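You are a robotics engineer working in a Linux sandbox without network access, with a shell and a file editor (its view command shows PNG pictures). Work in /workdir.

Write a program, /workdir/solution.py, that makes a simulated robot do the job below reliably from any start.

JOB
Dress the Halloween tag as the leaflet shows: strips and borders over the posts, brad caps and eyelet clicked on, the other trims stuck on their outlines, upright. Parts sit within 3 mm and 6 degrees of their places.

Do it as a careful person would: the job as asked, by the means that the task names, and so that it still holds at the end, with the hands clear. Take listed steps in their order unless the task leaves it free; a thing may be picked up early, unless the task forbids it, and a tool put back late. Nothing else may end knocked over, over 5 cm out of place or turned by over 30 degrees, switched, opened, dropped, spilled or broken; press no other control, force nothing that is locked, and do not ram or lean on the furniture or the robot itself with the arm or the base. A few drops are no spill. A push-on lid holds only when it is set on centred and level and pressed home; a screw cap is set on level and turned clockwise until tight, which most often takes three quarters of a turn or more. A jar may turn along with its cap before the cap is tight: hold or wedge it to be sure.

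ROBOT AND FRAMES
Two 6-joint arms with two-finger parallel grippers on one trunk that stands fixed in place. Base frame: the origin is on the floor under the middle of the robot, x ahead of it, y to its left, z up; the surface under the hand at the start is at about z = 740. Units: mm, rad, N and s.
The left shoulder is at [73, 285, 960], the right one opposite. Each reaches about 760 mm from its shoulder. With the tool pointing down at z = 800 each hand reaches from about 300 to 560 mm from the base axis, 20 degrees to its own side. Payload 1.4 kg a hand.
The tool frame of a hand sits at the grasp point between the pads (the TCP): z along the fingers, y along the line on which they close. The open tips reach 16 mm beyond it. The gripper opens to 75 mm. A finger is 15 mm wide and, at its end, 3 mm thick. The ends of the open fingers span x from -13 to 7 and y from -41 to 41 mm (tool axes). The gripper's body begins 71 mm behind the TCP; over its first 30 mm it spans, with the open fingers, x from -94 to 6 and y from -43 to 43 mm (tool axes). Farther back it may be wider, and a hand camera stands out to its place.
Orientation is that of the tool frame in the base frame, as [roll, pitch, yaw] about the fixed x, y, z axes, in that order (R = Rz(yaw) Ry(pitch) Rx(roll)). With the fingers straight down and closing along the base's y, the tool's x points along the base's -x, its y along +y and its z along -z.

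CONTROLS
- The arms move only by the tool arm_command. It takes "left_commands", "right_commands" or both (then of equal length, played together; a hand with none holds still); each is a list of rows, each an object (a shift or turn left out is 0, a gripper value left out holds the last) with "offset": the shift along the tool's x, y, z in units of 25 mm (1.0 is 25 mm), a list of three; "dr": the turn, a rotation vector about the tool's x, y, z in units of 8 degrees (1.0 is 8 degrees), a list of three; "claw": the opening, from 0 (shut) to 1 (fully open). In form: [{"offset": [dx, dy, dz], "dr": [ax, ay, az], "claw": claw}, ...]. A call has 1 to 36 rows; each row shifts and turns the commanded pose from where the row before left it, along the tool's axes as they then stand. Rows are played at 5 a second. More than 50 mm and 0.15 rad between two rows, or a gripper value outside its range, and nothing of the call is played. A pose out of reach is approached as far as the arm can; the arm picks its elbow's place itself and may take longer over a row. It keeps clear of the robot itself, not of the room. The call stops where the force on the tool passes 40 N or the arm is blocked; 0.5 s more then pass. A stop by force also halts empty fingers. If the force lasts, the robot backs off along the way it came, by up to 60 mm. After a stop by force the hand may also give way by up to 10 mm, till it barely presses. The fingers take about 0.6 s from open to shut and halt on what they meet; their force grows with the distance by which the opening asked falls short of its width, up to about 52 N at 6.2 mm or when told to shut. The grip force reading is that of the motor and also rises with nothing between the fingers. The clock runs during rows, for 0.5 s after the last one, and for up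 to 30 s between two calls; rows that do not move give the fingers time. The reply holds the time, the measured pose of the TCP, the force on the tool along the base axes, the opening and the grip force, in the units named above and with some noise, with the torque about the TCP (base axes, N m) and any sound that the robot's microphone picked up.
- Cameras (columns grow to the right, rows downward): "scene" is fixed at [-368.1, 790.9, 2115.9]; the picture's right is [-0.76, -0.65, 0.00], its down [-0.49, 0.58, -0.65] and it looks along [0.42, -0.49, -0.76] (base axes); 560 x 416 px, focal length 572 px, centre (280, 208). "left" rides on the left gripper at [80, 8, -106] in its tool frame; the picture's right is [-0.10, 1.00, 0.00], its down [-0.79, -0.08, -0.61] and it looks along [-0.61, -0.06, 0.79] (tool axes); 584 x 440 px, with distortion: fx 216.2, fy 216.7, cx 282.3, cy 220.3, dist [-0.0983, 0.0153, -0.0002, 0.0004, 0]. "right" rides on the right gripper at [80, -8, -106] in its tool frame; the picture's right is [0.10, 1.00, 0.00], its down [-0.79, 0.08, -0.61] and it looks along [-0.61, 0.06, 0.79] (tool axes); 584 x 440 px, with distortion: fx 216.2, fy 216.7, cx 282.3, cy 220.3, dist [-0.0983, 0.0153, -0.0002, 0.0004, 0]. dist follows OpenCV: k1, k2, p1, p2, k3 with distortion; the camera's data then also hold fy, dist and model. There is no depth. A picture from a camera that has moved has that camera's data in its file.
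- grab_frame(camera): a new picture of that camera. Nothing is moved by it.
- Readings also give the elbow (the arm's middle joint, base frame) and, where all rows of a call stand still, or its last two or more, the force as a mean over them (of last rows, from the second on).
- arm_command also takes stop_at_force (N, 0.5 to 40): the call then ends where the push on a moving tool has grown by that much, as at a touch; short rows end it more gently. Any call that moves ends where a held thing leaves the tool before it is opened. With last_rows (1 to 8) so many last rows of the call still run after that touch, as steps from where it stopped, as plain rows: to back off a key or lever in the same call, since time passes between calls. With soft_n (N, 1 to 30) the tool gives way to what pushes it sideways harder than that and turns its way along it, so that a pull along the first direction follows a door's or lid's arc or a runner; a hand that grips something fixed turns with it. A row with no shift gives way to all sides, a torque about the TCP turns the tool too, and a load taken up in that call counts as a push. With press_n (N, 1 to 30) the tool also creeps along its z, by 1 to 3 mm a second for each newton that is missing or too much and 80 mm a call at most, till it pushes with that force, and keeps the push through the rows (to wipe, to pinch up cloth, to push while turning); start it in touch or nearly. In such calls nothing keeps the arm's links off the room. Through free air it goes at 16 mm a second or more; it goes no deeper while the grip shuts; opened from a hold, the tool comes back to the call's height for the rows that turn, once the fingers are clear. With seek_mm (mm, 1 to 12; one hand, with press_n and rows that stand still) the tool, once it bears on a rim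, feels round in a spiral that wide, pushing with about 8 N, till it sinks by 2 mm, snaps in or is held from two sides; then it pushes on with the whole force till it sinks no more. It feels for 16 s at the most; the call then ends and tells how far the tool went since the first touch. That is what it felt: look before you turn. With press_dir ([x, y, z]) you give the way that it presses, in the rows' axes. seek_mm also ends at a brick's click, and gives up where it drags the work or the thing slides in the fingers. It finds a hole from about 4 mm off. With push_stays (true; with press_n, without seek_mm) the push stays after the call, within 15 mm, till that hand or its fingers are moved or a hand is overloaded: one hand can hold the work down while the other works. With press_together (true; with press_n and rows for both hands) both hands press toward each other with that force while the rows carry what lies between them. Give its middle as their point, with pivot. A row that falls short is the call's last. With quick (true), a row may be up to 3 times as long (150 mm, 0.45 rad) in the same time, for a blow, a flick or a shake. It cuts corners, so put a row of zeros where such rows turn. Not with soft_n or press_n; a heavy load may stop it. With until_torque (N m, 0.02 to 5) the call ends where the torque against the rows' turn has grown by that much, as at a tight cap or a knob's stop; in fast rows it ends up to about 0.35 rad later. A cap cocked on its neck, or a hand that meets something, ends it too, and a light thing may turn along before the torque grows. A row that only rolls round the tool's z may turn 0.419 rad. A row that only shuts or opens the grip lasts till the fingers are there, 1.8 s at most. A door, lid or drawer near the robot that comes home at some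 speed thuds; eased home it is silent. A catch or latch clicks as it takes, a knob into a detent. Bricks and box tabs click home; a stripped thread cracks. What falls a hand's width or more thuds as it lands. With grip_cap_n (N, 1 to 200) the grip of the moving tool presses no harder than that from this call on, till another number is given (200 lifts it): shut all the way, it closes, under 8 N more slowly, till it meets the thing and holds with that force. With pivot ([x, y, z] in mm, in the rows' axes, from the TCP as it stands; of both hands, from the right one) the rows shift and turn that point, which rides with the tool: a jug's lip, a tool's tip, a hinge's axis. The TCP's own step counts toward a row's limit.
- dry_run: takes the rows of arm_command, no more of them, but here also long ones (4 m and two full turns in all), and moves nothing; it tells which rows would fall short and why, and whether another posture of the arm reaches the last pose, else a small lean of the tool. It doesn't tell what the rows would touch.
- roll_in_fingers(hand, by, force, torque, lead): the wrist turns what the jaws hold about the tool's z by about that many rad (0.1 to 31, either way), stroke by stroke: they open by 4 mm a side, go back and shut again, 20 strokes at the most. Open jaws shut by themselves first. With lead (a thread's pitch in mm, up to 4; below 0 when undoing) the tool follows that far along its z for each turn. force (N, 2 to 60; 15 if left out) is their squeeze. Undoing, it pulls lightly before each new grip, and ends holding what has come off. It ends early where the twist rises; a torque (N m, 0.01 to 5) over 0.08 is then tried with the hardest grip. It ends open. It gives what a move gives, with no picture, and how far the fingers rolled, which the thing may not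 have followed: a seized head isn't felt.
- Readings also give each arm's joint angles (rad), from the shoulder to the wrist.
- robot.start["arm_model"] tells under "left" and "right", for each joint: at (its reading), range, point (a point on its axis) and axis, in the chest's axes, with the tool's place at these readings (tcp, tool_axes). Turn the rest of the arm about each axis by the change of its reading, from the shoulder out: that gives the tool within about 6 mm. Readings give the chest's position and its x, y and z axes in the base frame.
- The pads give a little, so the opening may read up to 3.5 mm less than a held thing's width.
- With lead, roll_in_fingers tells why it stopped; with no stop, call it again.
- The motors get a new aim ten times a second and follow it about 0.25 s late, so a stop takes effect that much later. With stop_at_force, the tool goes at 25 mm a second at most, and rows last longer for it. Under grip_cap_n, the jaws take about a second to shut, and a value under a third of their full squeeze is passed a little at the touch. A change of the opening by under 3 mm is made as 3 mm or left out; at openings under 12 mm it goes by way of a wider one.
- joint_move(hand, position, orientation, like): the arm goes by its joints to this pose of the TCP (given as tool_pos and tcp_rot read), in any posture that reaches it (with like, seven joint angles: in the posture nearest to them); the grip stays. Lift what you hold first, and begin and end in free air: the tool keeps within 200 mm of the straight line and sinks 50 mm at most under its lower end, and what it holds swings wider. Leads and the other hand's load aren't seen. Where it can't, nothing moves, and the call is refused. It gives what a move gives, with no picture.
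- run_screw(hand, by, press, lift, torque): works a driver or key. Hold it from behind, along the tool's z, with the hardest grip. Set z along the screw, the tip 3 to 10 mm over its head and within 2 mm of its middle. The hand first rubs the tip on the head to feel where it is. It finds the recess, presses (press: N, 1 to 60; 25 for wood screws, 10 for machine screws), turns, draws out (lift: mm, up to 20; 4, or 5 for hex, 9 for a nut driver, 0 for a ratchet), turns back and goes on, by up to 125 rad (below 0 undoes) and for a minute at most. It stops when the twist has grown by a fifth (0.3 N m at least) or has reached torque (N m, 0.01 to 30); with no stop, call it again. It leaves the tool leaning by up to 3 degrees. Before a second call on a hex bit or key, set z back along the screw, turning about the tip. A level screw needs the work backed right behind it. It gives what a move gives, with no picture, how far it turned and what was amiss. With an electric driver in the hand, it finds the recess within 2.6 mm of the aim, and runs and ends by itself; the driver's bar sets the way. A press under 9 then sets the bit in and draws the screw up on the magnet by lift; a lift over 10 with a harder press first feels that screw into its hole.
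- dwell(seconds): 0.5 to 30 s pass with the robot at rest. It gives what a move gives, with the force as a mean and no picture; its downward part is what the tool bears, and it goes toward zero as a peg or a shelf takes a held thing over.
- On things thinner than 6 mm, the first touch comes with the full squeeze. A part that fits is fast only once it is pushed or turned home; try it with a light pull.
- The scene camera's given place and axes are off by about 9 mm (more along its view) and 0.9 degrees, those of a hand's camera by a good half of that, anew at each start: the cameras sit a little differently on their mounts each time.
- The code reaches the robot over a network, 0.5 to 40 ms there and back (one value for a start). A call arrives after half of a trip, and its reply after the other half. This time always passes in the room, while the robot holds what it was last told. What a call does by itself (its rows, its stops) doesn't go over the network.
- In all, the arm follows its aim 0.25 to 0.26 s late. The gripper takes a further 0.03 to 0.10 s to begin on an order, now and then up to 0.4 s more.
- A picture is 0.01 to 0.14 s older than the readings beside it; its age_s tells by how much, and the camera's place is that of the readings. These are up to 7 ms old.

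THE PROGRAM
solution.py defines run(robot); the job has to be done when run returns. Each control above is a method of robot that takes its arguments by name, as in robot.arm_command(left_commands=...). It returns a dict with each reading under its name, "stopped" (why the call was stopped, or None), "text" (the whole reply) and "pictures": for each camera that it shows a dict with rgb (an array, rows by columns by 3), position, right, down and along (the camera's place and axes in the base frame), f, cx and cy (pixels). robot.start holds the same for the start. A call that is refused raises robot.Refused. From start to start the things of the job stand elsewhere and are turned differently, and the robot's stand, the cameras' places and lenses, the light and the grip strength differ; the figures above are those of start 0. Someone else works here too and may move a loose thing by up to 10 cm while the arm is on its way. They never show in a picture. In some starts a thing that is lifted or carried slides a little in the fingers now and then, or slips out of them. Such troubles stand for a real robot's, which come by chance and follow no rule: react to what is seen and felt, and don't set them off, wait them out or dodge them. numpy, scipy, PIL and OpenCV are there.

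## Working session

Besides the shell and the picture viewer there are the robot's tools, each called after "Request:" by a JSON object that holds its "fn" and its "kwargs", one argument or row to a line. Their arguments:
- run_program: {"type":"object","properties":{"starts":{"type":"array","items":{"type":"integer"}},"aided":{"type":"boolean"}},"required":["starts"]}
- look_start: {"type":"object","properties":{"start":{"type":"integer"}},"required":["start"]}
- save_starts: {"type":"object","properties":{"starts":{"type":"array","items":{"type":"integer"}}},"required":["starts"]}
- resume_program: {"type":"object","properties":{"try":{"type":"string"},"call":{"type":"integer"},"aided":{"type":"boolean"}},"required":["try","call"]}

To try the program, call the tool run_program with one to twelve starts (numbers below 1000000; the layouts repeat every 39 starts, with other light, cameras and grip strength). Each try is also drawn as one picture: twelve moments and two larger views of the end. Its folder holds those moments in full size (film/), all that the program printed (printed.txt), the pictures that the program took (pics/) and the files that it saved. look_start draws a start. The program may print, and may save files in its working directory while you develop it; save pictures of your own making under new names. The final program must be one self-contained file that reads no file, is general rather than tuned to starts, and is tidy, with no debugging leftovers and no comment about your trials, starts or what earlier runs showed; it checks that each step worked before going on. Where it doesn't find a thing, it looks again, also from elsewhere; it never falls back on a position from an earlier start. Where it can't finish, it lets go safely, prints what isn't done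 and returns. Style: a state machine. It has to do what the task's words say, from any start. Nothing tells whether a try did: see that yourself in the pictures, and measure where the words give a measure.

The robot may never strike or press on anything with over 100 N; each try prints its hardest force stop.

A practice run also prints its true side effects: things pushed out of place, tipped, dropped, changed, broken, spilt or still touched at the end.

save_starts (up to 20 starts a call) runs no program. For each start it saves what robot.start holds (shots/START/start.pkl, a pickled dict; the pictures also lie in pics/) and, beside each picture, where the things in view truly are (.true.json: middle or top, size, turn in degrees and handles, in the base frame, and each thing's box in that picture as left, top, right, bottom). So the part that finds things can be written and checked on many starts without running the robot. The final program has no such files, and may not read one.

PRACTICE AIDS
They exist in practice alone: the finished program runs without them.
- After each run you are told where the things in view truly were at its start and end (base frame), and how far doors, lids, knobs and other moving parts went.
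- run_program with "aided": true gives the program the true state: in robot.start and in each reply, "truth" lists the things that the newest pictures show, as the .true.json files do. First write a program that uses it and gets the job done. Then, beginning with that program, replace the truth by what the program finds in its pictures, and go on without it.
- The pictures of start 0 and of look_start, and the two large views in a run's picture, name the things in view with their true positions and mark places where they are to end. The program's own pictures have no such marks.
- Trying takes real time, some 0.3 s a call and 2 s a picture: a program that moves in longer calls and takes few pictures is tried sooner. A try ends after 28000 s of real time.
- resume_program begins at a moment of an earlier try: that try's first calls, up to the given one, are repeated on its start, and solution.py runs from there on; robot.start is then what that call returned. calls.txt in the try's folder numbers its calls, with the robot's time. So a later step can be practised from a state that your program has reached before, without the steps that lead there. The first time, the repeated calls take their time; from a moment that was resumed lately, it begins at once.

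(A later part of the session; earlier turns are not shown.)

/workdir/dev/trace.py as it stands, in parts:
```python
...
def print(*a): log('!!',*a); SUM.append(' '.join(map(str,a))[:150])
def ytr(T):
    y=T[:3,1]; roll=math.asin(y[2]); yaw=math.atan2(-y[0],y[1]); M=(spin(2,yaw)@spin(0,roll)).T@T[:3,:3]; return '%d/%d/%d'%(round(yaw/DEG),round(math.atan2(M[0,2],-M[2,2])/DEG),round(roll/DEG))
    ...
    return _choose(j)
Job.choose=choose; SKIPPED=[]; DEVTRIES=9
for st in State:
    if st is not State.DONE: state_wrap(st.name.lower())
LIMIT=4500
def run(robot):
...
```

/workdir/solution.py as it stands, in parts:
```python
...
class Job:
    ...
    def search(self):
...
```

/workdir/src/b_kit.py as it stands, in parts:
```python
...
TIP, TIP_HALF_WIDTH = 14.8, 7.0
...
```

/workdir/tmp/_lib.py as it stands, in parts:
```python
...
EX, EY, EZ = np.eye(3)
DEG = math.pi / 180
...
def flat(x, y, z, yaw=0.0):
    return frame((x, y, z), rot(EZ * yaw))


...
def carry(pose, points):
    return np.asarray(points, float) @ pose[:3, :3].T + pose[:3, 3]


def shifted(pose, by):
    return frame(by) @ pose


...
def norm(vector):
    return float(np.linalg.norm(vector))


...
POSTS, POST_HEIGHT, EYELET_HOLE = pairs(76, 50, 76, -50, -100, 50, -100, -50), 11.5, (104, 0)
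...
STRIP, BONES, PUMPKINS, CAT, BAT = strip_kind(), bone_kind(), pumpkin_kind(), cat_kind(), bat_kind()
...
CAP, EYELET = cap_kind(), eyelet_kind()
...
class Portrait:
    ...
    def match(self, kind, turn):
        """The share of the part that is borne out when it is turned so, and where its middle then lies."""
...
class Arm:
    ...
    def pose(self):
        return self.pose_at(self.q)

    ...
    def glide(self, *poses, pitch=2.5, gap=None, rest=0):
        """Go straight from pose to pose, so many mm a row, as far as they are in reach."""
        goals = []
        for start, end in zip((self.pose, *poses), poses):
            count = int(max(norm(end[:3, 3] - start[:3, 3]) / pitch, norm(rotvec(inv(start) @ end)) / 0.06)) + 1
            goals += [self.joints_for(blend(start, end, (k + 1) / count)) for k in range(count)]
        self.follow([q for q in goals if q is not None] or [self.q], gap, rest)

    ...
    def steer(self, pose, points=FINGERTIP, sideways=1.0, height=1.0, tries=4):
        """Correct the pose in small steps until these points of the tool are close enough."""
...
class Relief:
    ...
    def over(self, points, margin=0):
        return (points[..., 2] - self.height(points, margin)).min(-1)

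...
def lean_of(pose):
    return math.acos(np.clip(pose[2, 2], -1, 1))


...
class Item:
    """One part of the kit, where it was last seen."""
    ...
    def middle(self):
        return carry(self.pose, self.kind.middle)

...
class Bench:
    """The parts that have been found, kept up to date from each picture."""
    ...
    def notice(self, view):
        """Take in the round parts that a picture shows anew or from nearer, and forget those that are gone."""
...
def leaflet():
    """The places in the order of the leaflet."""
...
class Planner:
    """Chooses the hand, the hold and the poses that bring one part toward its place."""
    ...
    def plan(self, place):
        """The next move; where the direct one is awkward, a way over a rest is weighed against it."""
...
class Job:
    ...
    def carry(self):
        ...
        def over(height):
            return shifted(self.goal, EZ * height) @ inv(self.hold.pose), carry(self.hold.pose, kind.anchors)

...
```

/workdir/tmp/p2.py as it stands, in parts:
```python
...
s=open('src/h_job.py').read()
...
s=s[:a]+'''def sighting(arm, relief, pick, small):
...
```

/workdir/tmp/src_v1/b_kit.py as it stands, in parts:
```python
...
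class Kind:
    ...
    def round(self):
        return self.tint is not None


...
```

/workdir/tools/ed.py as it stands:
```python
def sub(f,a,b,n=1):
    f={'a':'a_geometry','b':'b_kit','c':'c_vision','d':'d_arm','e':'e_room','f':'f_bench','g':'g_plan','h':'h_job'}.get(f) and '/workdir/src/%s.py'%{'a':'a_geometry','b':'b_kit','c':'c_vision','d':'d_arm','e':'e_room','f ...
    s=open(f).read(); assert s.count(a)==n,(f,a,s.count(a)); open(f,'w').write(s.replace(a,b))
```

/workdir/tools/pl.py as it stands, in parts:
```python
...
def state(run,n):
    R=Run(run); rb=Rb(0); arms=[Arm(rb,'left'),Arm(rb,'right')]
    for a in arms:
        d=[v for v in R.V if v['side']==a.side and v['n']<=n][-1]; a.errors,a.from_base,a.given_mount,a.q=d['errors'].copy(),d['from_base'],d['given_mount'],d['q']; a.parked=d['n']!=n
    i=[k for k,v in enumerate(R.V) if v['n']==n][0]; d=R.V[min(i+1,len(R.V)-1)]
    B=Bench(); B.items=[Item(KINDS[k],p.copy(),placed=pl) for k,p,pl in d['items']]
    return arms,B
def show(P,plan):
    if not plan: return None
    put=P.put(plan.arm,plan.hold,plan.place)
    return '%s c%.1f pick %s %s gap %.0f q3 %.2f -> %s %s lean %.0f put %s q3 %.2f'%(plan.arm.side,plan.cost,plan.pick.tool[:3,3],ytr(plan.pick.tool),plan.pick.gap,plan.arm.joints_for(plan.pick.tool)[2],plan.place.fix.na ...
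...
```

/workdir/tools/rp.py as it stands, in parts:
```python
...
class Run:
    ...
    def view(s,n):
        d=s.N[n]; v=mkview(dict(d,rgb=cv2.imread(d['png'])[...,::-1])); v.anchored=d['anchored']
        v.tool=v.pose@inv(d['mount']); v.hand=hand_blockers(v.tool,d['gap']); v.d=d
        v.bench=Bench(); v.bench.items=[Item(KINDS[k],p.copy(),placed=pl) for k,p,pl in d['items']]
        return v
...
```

```bash
cd /workdir && cat > tmp/e.py <<'EOF'
from ed import sub
sub('h','''            for height, sideways in ((6, 2.0),) if aside else ((kind.height + 3, 1.3), (kind.height / 2 + 2, 1.6)):
                arm.glide(over(height)[0], pitch=4 if aside else 3)     # a trim is steered in above its neighbours
                arm.steer(*over(height), sideways, 2.5)
''','''            for height in (6,) if aside else np.arange(kind.height + 3, 3, -6.2):     # in steps, lest it catch on a neighbour
                arm.glide(over(height)[0], pitch=3.5)
                arm.steer(*over(height), 2.0 if aside else 1.5, 2.5)
''')
EOF
PYTHONPATH=tools python tmp/e.py; python - <<'EOF'
import glob,re,numpy as np
rows=[]
for f in sorted(glob.glob('/workdir/runs/051_*/trace.txt')+glob.glob('/workdir/runs/047_*/trace.txt')):
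    L=open(f).read().splitlines(); kind=None; glue=False; st=None; S=[]
    for l in L:
        m=re.match(r'\[(\d+) .*?\] (\w+) ?(.*)',l)
        if m:
            if st=='LAY' and glue and len(S)>2: rows.append((f[14:26],kind,S[0],S[-1]))
            st=m.group(2); S=[]
            if st=='APPROACH': kind=m.group(3).split()[0]; glue='GLUE' in l
        elif 'steer' in l and st=='LAY': S.append(np.array(l.split('->')[1].strip(' []').split(),float))
A=np.array([np.r_[r[2],r[3]] for r in rows]); print(len(A),np.percentile(A,[50,90,97,100],axis=0).round(1))
for r in rows:
    if max(r[2][1],*r[3])>2.6: print(r)
EOF
grep -h "APPROACH.*rosette" runs/051_*/trace.txt | wc -l; grep -h "LAY goal \[-59" runs/051_*/trace.txt | awk '{print $(NF-2)}' | tr '\n' ' '
```

```text
202 [[0.9 1.3 0.5 0.5]
 [1.7 2.3 0.6 1. ]
 [1.9 2.4 1.2 1.3]
 [4.8 5.7 8.4 8.3]]
('047_start530', 'bat', array([2.1, 5.7]), array([1.2, 1.9]))
('051_start627', 'purple', array([4.8, 4.6]), array([8.4, 8.3]))
39
60/2/0 60/0/0 75/-1/0 105/1/0 75/1/0 60/0/0 -60/26/0 60/40/0 -45/26/0 -45/24/0 120/6/0 105/0/0 75/1/0 45/8/0 45/8/0 75/1/0 75/17/1 75/17/1 75/15/0 30/17/0 -60/0/0 75/8/0 75/8/0 105/0/1 60/4/1 60/3/1 90/0/0 45/-1/0 60/-9/0 60/8/0 45/16/0 -60/0/0 105/0/0 75/8/0 60/1/0 90/0/0 -30/8/0 -60/19/0 -45/14/0 60/16/0 75/16/0 75/8/1 
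```

```bash
cd /workdir && for r in runs/04[5-9]_* runs/050_*; do if grep -q "eyelet has not clicked" $r/trace.txt 2>/dev/null; then echo == $r; awk '/eyelet has not clicked/{f=1} /INSPECT/{f=0} f' $r/trace.txt | grep "APPROACH\|!!\|confirm\|fault\|call \|fit eye" | cut -c1-125 | head -9; fi; done
```

```text
== runs/046_start473
!! The eyelet has not clicked; taking it anew where it stands.
[147 t210 r323 c14] APPROACH eyelet left at [101.9   1.2  19.5] -30/28/0 gap 32 cost 3.3 to CLICK [104.   0.   0.]
     fit eyelet 0.67/0.67/34 moved [-1.5  0.8 -0. ] -> [102.5   0.8   2.5] lean 0.0 yaw 0.3
     fault eyelet 0.82 TRUE-est [ 1.5 -1.8 -1.5] yaw 92 tilt 0
     fit eyelet 0.44/0.51/26 moved [-1.   0.1 -0.1] -> [101.5   0.8   2.4] lean 0.3 yaw -30.0
   call 163 ['heard: snap'] None
== runs/046_start485
!! The eyelet has not clicked; taking it anew where it stands.
[135 t197 r307 c13] APPROACH eyelet left at [103.8   0.   19. ] 0/8/0 gap 32 cost 2.5 to CLICK [104.   0.   0.]
     fit eyelet 0.06/0.06/3 moved [ 0.4 -1.   0. ] -> [104.4  -1.    2.5] lean 0.0 yaw 0.0
     fault eyelet None TRUE-est [-21.   -1.   -4.5] yaw 86 tilt 92
     confirm False eyelet [104.    0.    2.5] lean 0 yaw 0 TRUE-est [-21.   -1.   -4.5] yaw 86 tilt 92
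!! The eyelet is not where it was.
!! Setback in search: the left hand has no way there
!! No eyelet is in sight; looking again.
!! DEV skip eyelet
== runs/046_start486
!! The eyelet has not clicked; taking it anew where it stands.
[147 t208 r328 c13] APPROACH eyelet left at [103.    0.6  19.5] -30/16/0 gap 32 cost 3.0 to CLICK [104.   0.   0.]
     fit eyelet 0.70/0.65/37 moved [-0.3  0.7 -0. ] -> [103.7   0.7   2.5] lean 0.2 yaw -0.2
     fault eyelet 0.83 TRUE-est [ 0.3  0.4 -1.5] yaw -103 tilt 0
     fit eyelet 0.65/0.60/39 moved [-0.7  0.4 -0. ] -> [103.    1.    2.5] lean 0.3 yaw -30.0
   call 159 ['heard: snap'] None
== runs/049_start548
!! The eyelet has not clicked; taking it anew where it stands.
[422 t566 r992 c22] APPROACH eyelet left at [101.7   0.6  18.5] -15/28/0 gap 32 cost 4.0 to CLICK [104.   0.   0.]
     fit eyelet 0.62/0.69/28 moved [-0.5  0.2 -0. ] -> [103.5   0.2   1.5] lean 0.1 yaw -0.1
     fault eyelet 0.49 
     fit eyelet 0.44/0.41/24 moved [ 0. -0.  0.] -> [103.5   0.2   1.5] lean 0.1 yaw -15.0
     fit eyelet 0.38/0.45/21 moved [-0.6  0.2 -0. ] -> [102.9   0.4   1.4] lean 0.3 yaw -15.0
   call 443 [] stopped in row 10 (left hand): the arm was blocked (hand on something outside); the commanded pose is now the 
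!! The eyelet has not clicked; taking it anew where it stands.
[446 t603 r1064 c23] APPROACH eyelet left at [101.9   1.2  18.5] -30/28/0 gap 32 cost 3.6 to CLICK [104.   0.   0.]
== runs/049_start553
!! The eyelet has not clicked; taking it anew where it stands.
[408 t558 r1000 c25] APPROACH eyelet right at [100.3  -1.   18.3] 15/34/0 gap 32 cost 4.5 to CLICK [104.   0.   0.]
     fit eyelet 0.54/0.59/32 moved [-0.4 -0.3 -0. ] -> [103.6  -0.3   1.5] lean 0.1 yaw -0.1
     fault eyelet 0.49 
     fit eyelet 0.36/0.36/20 moved [1.1 0.1 0.1] -> [104.7  -0.3   1.6] lean 0.3 yaw 15.0
   call 421 ['heard: snap'] None
== runs/049_start555
!! The eyelet has not clicked; taking it anew where it stands.
[487 t697 r1198 c102] APPROACH eyelet right at [98.7 -1.4 17.7] 15/44/0 gap 32 cost 5.6 to CLICK [104.   0.   0.]
     fit eyelet 0.38/0.46/23 moved [-0.8  0.3 -0. ] -> [103.2   0.3   1.5] lean 0.0 yaw -0.2
     fault eyelet None 
     confirm False eyelet [104.    0.    1.5] lean 0 yaw 0 
!! The eyelet is not where it was.
!! No eyelet is in sight; looking again.
!! DEV skip eyelet
== runs/049_start561
!! The eyelet has not clicked; taking it anew where it stands.
[332 t437 r759 c18] APPROACH eyelet left at [103.    0.6  18.5] -30/16/0 gap 32 cost 2.9 to CLICK [104.   0.   0.]
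     fit eyelet 0.81/0.77/39 moved [-0.1  0.4 -0. ] -> [103.9   0.4   1.5] lean 0.2 yaw -0.3
     fault eyelet 0.5 
     fit eyelet 0.74/0.74/39 moved [-0.2  0.2 -0. ] -> [103.7   0.6   1.5] lean 0.5 yaw -30.0
   call 355 ['heard: snap'] None
== runs/049_start563
!! The eyelet has not clicked; taking it anew where it stands.
[382 t534 r906 c21] APPROACH eyelet left at [103.8   0.   18. ] 0/8/0 gap 32 cost 2.5 to CLICK [104.   0.   0.]
     fit eyelet 0.78/0.77/38 moved [-0.  -0.4  0. ] -> [104.   -0.4   1.5] lean 0.3 yaw -0.3
     fault eyelet 0.5 
     fit eyelet 0.69/0.69/40 moved [-0.1  0.3 -0. ] -> [103.9  -0.1   1.5] lean 0.4 yaw 0.0
   call 395 ['heard: snap'] None
== runs/049_start565
!! The eyelet has not clicked; taking it anew where it stands.
[330 t436 r749 c18] APPROACH eyelet right at [103.   -0.6  18.5] 30/16/0 gap 32 cost 2.9 to CLICK [104.   0.   0.]
     fit eyelet 0.53/0.46/27 moved [-0.3  0.  -0. ] -> [103.7   0.    1.5] lean 0.4 yaw 0.1
     fault eyelet 0.5 
     fit eyelet 0.54/0.49/30 moved [-0.1 -0.4 -0. ] -> [103.6  -0.4   1.5] lean 0.9 yaw 30.0
   call 344 ['heard: snap'] None
== runs/049_start569
!! The eyelet has not clicked; taking it anew where it stands.
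[382 t512 r856 c20] APPROACH eyelet left at [103.1   0.5  18.7] -30/22/0 gap 32 cost 3.5 to CLICK [104.   0.   0.]
     fit eyelet 0.65/0.58/31 moved [-0.5  0.1 -0. ] -> [103.5   0.1   1.5] lean 0.0 yaw 0.3
     fault eyelet 0.5 
     fit eyelet 0.59/0.66/30 moved [0. 0. 0.] -> [103.6   0.1   1.5] lean 0.3 yaw -30.0
   call 408 ['heard: snap'] None
== runs/049_start571
!! The eyelet has not clicked; taking it anew where it stands.
[550 t848 r1498 c201] APPROACH eyelet right at [100.2  -2.2  18.1] 30/39/0 gap 32 cost 6.5 to CLICK [104.   0.   0.]
== runs/050_start562
!! The eyelet has not clicked; taking it anew where it stands.
[264 t341 r539 c26] APPROACH eyelet right at [99.2 -2.8 17.7] 30/44/0 gap 32 cost 5.4 to CLICK [104.   0.   0.]
     fit eyelet 0.28/0.26/13 moved [-1.5  0.9 -0. ] -> [102.5   0.9   1.5] lean 0.0 yaw -0.1
     fault eyelet None 
     confirm True brad cap [103.5   0.9  -0. ] lean 0 yaw -37 
!! The eyelet is not where it was.
!! No eyelet is in sight; looking again.
     confirm True brad cap [-199.9   72.5   -1. ] lean 180 yaw 109 
     confirm True brad cap [-203.7  -74.2  -13. ] lean 0 yaw -8 
== runs/050_start589
!! The eyelet has not clicked; taking it anew where it stands.
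[243 t340 r516 c26] APPROACH eyelet left at [98.7  3.1 17.6] -30/44/0 gap 32 cost 10.7 to CLICK [104.   0.   0.]
     fit eyelet 0.14/0.16/8 moved [ 0.1 -0.7  0. ] -> [104.1  -0.7   1.5] lean 0.1 yaw -0.1
     fault eyelet None 
     confirm False eyelet [104.    0.    1.5] lean 0 yaw 0 
!! The eyelet is not where it was.
!! No eyelet is in reach; looking again.
     confirm True brad cap [99.  12.1  7.9] lean 90 yaw -64 
!! DEV skip eyelet
```

```bash
cd /workdir/tools && cat > s2.py <<'EOF'
from pl import *
import sys
Bench.used_up=lambda s,k:k is CAP or sum(i.placed for i in s.items if i.kind is k)>0
ex=Bench.explanations
def ex2(s,view,ground,hue,point):
    r=ex(s,view,ground,hue,point)
    if norm(point[:2]-(100,0))<60: print('    patch',point.round(),{(k.name[:3],l):(round(m,2),p[:3,3].round().tolist(),round(lean_of(p)/DEG)) for (k,l),(m,p) in r.items()})
    return r
Bench.explanations=ex2
def go(run,lo,plan=True):
    R=Run(run)
    for n in [v['n'] for v in R.V if v['n']>lo]:
        v=R.view(n); B=v.bench
        if norm(v.tool[:2,3]-(100,0))>130 or v.d['held']: continue
        B.items=[i for i in B.items if not (i.kind.round and norm(i.middle[:2]-(100,0))<40)]
        print(run,n,v.d['state'],ytr(v.tool),v.anchored); B.notice(v)
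        for i in B.items:
            if i.kind is EYELET and norm(i.middle[:2]-(100,0))<60:
                print('   ->',i.pose[:3,3],'mid11',carry(i.pose,EZ*11),'lean %.0f head %.0f'%(lean_of(i.pose)/DEG,math.atan2(i.pose[1,2],i.pose[0,2])/DEG))
                if plan:
                    arms,_=state(run,n); B.items+= [Item(CAP,flat(*p,6),placed=True) for p in POSTS]+[Item(CAT,flat(33,0,0),placed=True),Item(BAT,flat(48.7,-10,5),placed=True)]
                    for shift in (0,50,100):
                        t=time.time(); res=None
                        for b in (False,True):
                            P=Planner(arms,B,i,b); res=res or show(P,P.plan(leaflet()[-1]))
                        print('      nearer by',shift,res,round(time.time()-t,1))
                        for a in arms: a.from_base=shifted(a.from_base,EX*50)
                    break
if __name__=='__main__':
    go('050_start562',264); go('050_start589',243); go('046_start485',135)
EOF
python s2.py 2>&1 | cut -c1-230; sed -n 273,324p ../src/c_vision.py
```

```text
050_start562 268 approach 30/35/0 True
    patch [115.   8.   0.] {}
    patch [112.  10.   0.] {}
050_start562 284 choose 53/35/0 True
    patch [112.  20.   0.] {}
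    patch [100.   0.   0.] {}
050_start562 290 inspect 26/20/0 True
    patch [120.   5.   0.] {('eye', 92): (np.float64(0.74), [101.0, -2.0, 9.0], 92)}
   -> [101.29  -2.31   9.26] mid11 [90.35 -3.4   8.87] lean 92 head -174
      nearer by 0 None 0.6
      nearer by 50 right c16.3 pick [92.62 -3.17 19.69] 6/34/0 gap 32 q3 1.17 -> NONE [-26.54 128.     4.27] lean 92 put -30/34/0 q3 0.77 0.7
      nearer by 100 right c13.2 pick [94.06 -3.03 19.88] 6/22/0 gap 32 q3 1.13 -> NONE [-26.54 128.     4.27] lean 92 put -30/22/0 q3 1.01 0.6
050_start589 247 approach -30/45/0 True
    patch [122. -12.   0.] {}
050_start589 250 search -30/35/0 True
    patch [122. -15.   0.] {}
050_start589 253 search -22/35/0 True
050_start589 258 search 16/35/0 True
    patch [112.  25.   0.] {}
    patch [105.  15.   0.] {}
050_start589 271 choose 27/35/0 True
    patch [115.  15.   0.] {}
    patch [105.   8.   0.] {}
050_start589 277 inspect 29/20/0 True
    patch [112.  10.   0.] {('eye', 92): (np.float64(1.03), [105.0, 4.0, 9.0], 92)}
   -> [104.59   4.36   9.37] mid11 [97.4  12.68  8.99] lean 92 head 131
      nearer by 0 None 0.5
      nearer by 50 None 0.6
      nearer by 100 left c17.2 pick [98.9  10.95 20.61] -49/39/0 gap 28 q3 1.37 -> NONE [ -26.   -130.      4.27] lean 92 put 0/39/0 q3 1.04 1.0
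046_start485 138 approach 0/8/0 True
    patch [98.  0.  0.] {('eye', 92): (np.float64(0.99), [94.0, 0.0, 9.0], 92), ('eye', 65): (np.float64(0.88), [90.0, 1.0, 13.0], 74)}
   -> [93.71  0.37  9.22] mid11 [82.72 -0.06  8.84] lean 92 head -178
      nearer by 0 left c16.3 pick [84.9   0.02 21.39] 2/39/0 gap 32 q3 1.95 -> NONE [-140.     86.      4.27] lean 92 put -90/39/0 q3 2.76 0.6
      nearer by 50 right c18.3 pick [84.9   0.02 21.39] 2/39/0 gap 32 q3 1.46 -> NONE [  63.46 -148.      4.27] lean 92 put 30/39/0 q3 2.29 0.6
      nearer by 100 right c18.4 pick [84.9   0.02 21.39] 2/39/0 gap 32 q3 1.62 -> NONE [  63.46 -148.      4.27] lean 92 put 30/39/0 q3 2.46 0.6
046_start485 141 search -28/5/0 True
    patch [100.  -8.   0.] {('eye', 92): (np.float64(1.09), [93.0, -1.0, 9.0], 92), ('eye', 120): (np.float64(0.94), [81.0, 10.0, 27.0], 129)}
   -> [93.41 -0.63  9.25] mid11 [82.41 -0.55  8.88] lean 92 head 180
      nearer by 0 right c15.2 pick [85.19 -0.57 20.74] 0/34/0 gap 32 q3 1.09 -> NONE [ -16.54 -148.      4.27] lean 92 put 30/34/0 q3 2.30 0.6
      nearer by 50 right c17.2 pick [85.19 -0.57 20.74] 0/34/0 gap 32 q3 1.34 -> NONE [  63.46 -148.      4.27] lean 92 put 30/34/0 q3 2.20 0.7
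      nearer by 100 right c17.3 pick [85.19 -0.57 20.74] 0/34/0 gap 32 q3 1.52 -> NONE [  63.46 -148.      4.27] lean 92 put 30/34/0 q3 2.37 0.6
046_start485 144 search -19/5/0 True
046_start485 147 search -36/20/0 True
    patch [98.  0.  0.] {('eye', 92): (np.float64(1.06), [93.0, 0.0, 9.0], 92), ('eye', 120): (np.float64(0.94), [89.0, 0.0, 16.0], 96)}
   -> [93.39  0.11  9.21] mid11 [82.42 -0.45  8.82] lean 92 head -177
      nearer by 0 right c16.7 pick [84.59 -0.34 21.38] 3/39/0 gap 28 q3 1.25 -> NONE [ -16.54 -148.      4.27] lean 92 put 30/39/0 q3 2.40 0.7
      nearer by 50 right c18.7 pick [84.59 -0.34 21.38] 3/39/0 gap 28 q3 1.47 -> NONE [  63.46 -148.      4.27] lean 92 put 30/39/0 q3 2.29 0.7
      nearer by 100 right c18.8 pick [84.59 -0.34 21.38] 3/39/0 gap 28 q3 1.63 -> NONE [  63.46 -148.      4.27] lean 92 put 30/39/0 q3 2.46 0.7
046_start485 206 inspect -33/-10/0 True
    patch [100.  -2.   0.] {('eye', 92): (np.float64(1.02), [94.0, 1.0, 9.0], 92), ('eye', 120): (np.float64(0.89), [85.0, 5.0, 24.0], 115)}
   -> [93.84  0.6   9.24] mid11 [82.87 -0.2   8.86] lean 92 head -176
      nearer by 0 right c16.3 pick [85.04 -0.04 21.41] 4/39/0 gap 32 q3 1.25 -> NONE [ -16.54 -148.      4.27] lean 92 put 30/39/0 q3 2.40 0.6
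      nearer by 50 right c18.3 pick [85.04 -0.04 21.41] 4/39/0 gap 32 q3 1.47 -> NONE [  63.46 -148.      4.27] lean 92 put 30/39/0 q3 2.29 0.6
      nearer by 100 right c18.4 pick [85.04 -0.04 21.41] 4/39/0 gap 32 q3 1.63 -> NONE [  63.46 -148.      4.27] lean 92 put 30/39/0 q3 2.47 0.6
    def patches(self, known):
        """Small patches of each hue, off the bodies known to have it: the hue and a point on the line of sight."""
        plane, step, found = flat(0, -130, 0), 2.5, []
        image, seen = self.section(plane, 480, step)
        for hue, bodies in known.items():
            free = cv2.dilate(self.shadow(plane, len(image), step, bodies), np.ones((3, 3))) == 0
            mask = cv2.morphologyEx(np.float32(seen & free & (self.likeness(image, hue) > 0.3)), cv2.MORPH_CLOSE, DISC)
            level = cv2.GaussianBlur(mask, (0, 0), 2.4) - cv2.GaussianBlur(mask, (0, 0), 8)
            for cell in np.argwhere((level > 0.22) & (level == cv2.dilate(level, np.ones((7, 7))))):
                found.append((hue, carry(plane, (*(cell - len(image) // 2) * step, 0))))
        return found


class Portrait:
    """A square of a picture, faced straight on, that is compared with how round parts would look there."""

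    STEP, PLAY = 0.8, 9

    def __init__(self, view, point, hue, pale_bodies):
        toward = unit(view.pose[:3, 3] - point)
        across = unit(np.cross(view.pose[:3, 1], toward))
        self.view, self.plane = view, frame(point, np.array([across, np.cross(toward, across), toward]).T)
        image, seen = view.section(self.plane, 31, self.STEP)
        image, self.size = cv2.GaussianBlur(image, (0, 0), 0.7), len(image)
        middle = np.s_[self.size // 2 - 10:self.size // 2 + 11]
        self.share_seen = seen[middle, middle].mean()
        plain = seen & (view.shadow(self.plane, self.size, self.STEP, pale_bodies) == 0)
        yellow = image[..., 1] - image[..., 2]
        grey = plain * np.clip((np.percentile(yellow[plain] if plain.any() else yellow, 30) - yellow - 0.03) / 0.04, -1, 1)
        body = view.likeness(image, hue)
        spot = -body
        if hue == GOLD_HUE:
            hollow = cv2.morphologyEx(image[..., :2].mean(2), cv2.MORPH_BLACKHAT, np.ones((9, 9)))
            body, spot = cv2.morphologyEx(body, cv2.MORPH_CLOSE, DISC), 1 + 3 * np.clip((hollow - 0.2) / 0.2, -1, 1)
            spot = np.where(body > 0, spot, -2)
        self.evidence = np.float32(np.dstack([body, spot, 0.6 * grey]) * seen[..., None])

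    def match(self, kind, turn):
        """The share of the part that is borne out when it is turned so, and where its middle then lies."""
        size, local = self.size - 2 * self.PLAY, self.plane[:3, :3].T @ turn
        solids = sorted(kind.shape.solids, key=lambda solid: (local @ solid.centre)[2])
        layers = [(solid.corners, 2 * (solid.tint is GREY)) for solid in solids]
        spot = kind.shape.marks if local[2, 2] > 0.15 else kind.shape.beneath if local[2, 2] < -0.35 else NO_PROBES
        template = np.zeros((size, size, 3), np.uint8)
        for corners, layer in layers + [(spot[:, :3], 1)] * bool(len(spot)):
            cells = (corners - kind.middle) @ local[1::-1].T / self.STEP + size // 2
            cv2.fillConvexPoly(template, cv2.convexHull(np.round(cells * 8).astype(np.int32)), np.eye(3)[layer] * 255, cv2.LINE_AA, 3)
        template = cv2.erode(template, np.ones((2, 2))) / np.float32(255)
        scores = cv2.matchTemplate(self.evidence, template, cv2.TM_CCORR)
        cell = np.array(np.unravel_index(scores.argmax(), scores.shape))
        shift = (cell - self.PLAY + 0.5) * self.STEP
        return scores.max() * self.STEP ** 2 / (200 if kind.hue == GOLD_HUE else 420), carry(self.plane, (*shift, 0))
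```

```bash
cd /workdir && cat src/*.py > solution.py && sed -n 1,40p solution.py && python - <<'EOF'
import re,ast,collections
s=open('/workdir/solution.py').read(); t=ast.parse(s)
words=collections.Counter(re.findall(r'[A-Za-z_]\w*',s))
names=set()
for n in ast.walk(t):
    if isinstance(n,(ast.FunctionDef,ast.ClassDef)): names.add(n.name)
    if isinstance(n,ast.Name) and isinstance(n.ctx,ast.Store): names.add(n.id)
    if isinstance(n,ast.Attribute) and isinstance(n.ctx,ast.Store): names.add(n.attr)
    if isinstance(n,(ast.Import,ast.ImportFrom)): names|={(a.asname or a.name).split('.')[0] for a in n.names}
print('once only:',sorted(n for n in names if words[n]==1)); print('longest line',max(map(len,s.splitlines())),'lines',len(s.splitlines()))
print([l for l in s.splitlines() if re.search(r'(?i)\b(debug|trial|run \d|start \d|todo:|open\(|truth|pickle)',l)])
EOF
python -m pyflakes solution.py 2>&1 | head; grep -n "def lay" -A22 solution.py
```

```text
"""Dress the Halloween tag with two arms and their hand cameras.

All work is done in the tag's frame: the origin is the middle of its top face, x points
to the eyelet end, z up.  The tag's print tells each hand where it truly is; the kit's
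parts are known by their shapes and prints and are looked for in the pictures.
Lengths are in mm, angles in rad unless a name says degrees, poses are 4 x 4 matrices.
"""
import collections
import contextlib
import enum
import functools
import itertools
import math
from dataclasses import dataclass, field, replace

import cv2
import numpy as np
from scipy.linalg import block_diag
from scipy.spatial import ConvexHull
from scipy.spatial.transform import Rotation

cv2.setNumThreads(1)

# ---------------------------------------------------------------- geometry

EX, EY, EZ = np.eye(3)
DEG = math.pi / 180
NO_POINTS = np.zeros((0, 3))


def first(items):
    return items[0]


def rot(vector):
    return cv2.Rodrigues(np.asarray(vector, float))[0]


def rotvec(matrix):
    return Rotation.from_matrix(matrix[:3, :3]).as_rotvec()
once only: ['TIP_HALF_WIDTH', '__post_init__', 'angle_between', 'approach', 'check', 'choose', 'click', 'finish', 'inspect', 'on_plane', 'recover', 'release', 'seat', 'wake']
longest line 137 lines 2269
[]
python3.13: No module named pyflakes
464:    def layers(self):
465-        """The colours, and what must be added to make the brightness as blurred as the camera makes the hues."""
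466-        luma = self.rgb @ LUMA
467-        return np.dstack([self.rgb, cv2.GaussianBlur(luma, (0, 0), SOFT) - luma])
468-
469-    def sample(self, pixels, soft=False):
470-        pixels = np.asarray(pixels, np.float32)
471-        values = cv2.remap(self.layers, pixels.reshape(len(pixels), -1, 2), None, cv2.INTER_CUBIC,
472-                           borderMode=cv2.BORDER_REPLICATE).reshape(*pixels.shape[:-1], 4)
473-        return values[..., :3] + values[..., 3:] * soft
474-
475-    def sees(self, points, margin=1.0):
476-        pixels = self.project(points)
477-        seen = (pixels > 4).all(1) & (pixels < np.array(self.rgb.shape[1::-1]) - 5).all(1)
478-        eye = self.pose[:3, 3]
479-        rays = unit(points - eye)
480-        for solid, pose in self.hand + self.things:
481-            toward = carry(pose, solid.centre) - eye
482-            near = seen & ((rays @ toward) ** 2 > toward @ toward - (solid.radius + 2 * margin) ** 2)
483-            if near.any():
484-                back = inv(pose)
485-                seen[near] = ~solid.hides(carry(back, eye), carry(back, points[near]), margin)
486-        return seen
--
2126:    def lay(self):
2127-        def over(height):
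2128-            return shifted(self.goal, EZ * height) @ inv(self.hold.pose), carry(self.hold.pose, kind.anchors)
2129-
2130-        arm, kind, aside = self.arm, self.item.kind, self.plan.place.fix is Fix.NONE
2131-        for _ in range(3):
2132-            for height in (6,) if aside else np.arange(kind.height + 3, 3, -6.2):     # in steps, lest it catch on a neighbour
2133-                arm.glide(over(height)[0], pitch=3.5)
2134-                arm.steer(*over(height), 2.0 if aside else 1.5, 2.5)
2135-            if aside:
2136-                arm.glide(over(-0.7)[0], pitch=1.5, rest=1)
2137-                return State.RELEASE
2138-            if arm.miss(*over(height))[1] < 3.5:
2139-                self.align(shifted(self.goal, EZ * 1.2))
2140-                arm.settle(*over(1.2), 0.7, 1.0)
2141-                if max(arm.miss(*over(1.2))) < 3.5:
2142-                    return State.RELEASE
2143-        raise Setback(f"the {kind.name} does not come down on its outline")
2144-
2145-    def release(self):
2146-        arm, item, place = self.arm, self.item, self.plan.place
2147-        if place.fix is not Fix.CLICK:
2148-            self.still_held()
```

```bash
cd /workdir && grep -n "TIP_HALF_WIDTH" src/*.py; grep -n -A4 "def angle_between\|def on_plane" src/*.py; grep -n "\.rays(" src/*.py
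```

```text
src/b_kit.py:190:TIP, TIP_HALF_WIDTH = 14.8, 7.0
src/a_geometry.py:95:def angle_between(a, b):
src/a_geometry.py-96-    return math.acos(np.clip(unit(a) @ unit(b), -1, 1))
src/a_geometry.py-97-
src/a_geometry.py-98-
src/a_geometry.py-99-def yaw_of(pose):
--
src/c_vision.py:60:    def on_plane(self, pixels, z):
src/c_vision.py-61-        eye, rays = self.pose[:3, 3], self.rays(pixels)
src/c_vision.py-62-        return eye + rays * ((z - eye[2]) / np.minimum(rays[:, 2], -1e-3))[:, None]
src/c_vision.py-63-
src/c_vision.py-64-    def reach(self, pose, mm):
src/c_vision.py:61:        eye, rays = self.pose[:3, 3], self.rays(pixels)
```

```bash
cd /workdir && python - <<'EOF'
import re
def cut(f,name,indent):
    s=open(f).read(); t=re.sub(r'(?m)^%sdef %s\(.*\n(?:%s +.*\n)+\n+'%(indent,name,indent),'',s,1); assert t!=s; open(f,'w').write(t)
cut('src/a_geometry.py','angle_between',''); cut('src/c_vision.py','on_plane','    '); cut('src/c_vision.py','rays','    ')
s=open('src/b_kit.py').read(); open('src/b_kit.py','w').write(s.replace('TIP, TIP_HALF_WIDTH = 14.8, 7.0','TIP = 14.8'))
EOF
sed -n 90,98p src/a_geometry.py; sed -n 44,58p src/c_vision.py; sed -i 's/^LIMIT=4500/LIMIT=3600/; s/DEVTRIES=9/DEVTRIES=99/' dev/trace.py && cat src/*.py dev/trace.py > solution.py && python -c "
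import solution" && rm -f trace.txt && cd tools && python s1.py | head -2 | cut -c1-100
```

```text
def norm(vector):
    return float(np.linalg.norm(vector))


def yaw_of(pose):
    return math.atan2(pose[1, 0], pose[0, 0])


    def project(self, points):
        local = carry(inv(self.pose), points)
        xy = local[..., :2] / np.maximum(local[..., 2:], 1.0)
        x, y = xy[..., :1], xy[..., 1:]
        r2 = np.minimum(x * x + y * y, 9)
        k1, k2, p1, p2, k3 = self.dist
        xy = xy * (1 + r2 * (k1 + r2 * (k2 + r2 * k3)))
        xy += np.concatenate([2 * p1 * x * y + p2 * (r2 + 2 * x * x), 2 * p2 * x * y + p1 * (r2 + 2 * y * y)], -1)
        return np.where(local[..., 2:] > 5, xy * self.focal + self.centre, -1e4)

    def reach(self, pose, mm):
        """How many pixels to search for a thing that may be so far from this pose."""
        point = pose[:3, 3]
        return np.clip(mm * np.linalg.norm(self.project(point + np.eye(3)) - self.project(point), ord=2), 2.5, 9)

051_start654 [334, 337, 340, 343, 346, 349]
  337 [-124.  230.    3.] L 0.86/0.82/62 (-123,229,3) l0 y0 c0.70 b10 | P 0.94/0.93/68 (-73,214,1) l
<stdin>:3: DeprecationWarning: 'count' is passed as positional argument
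```

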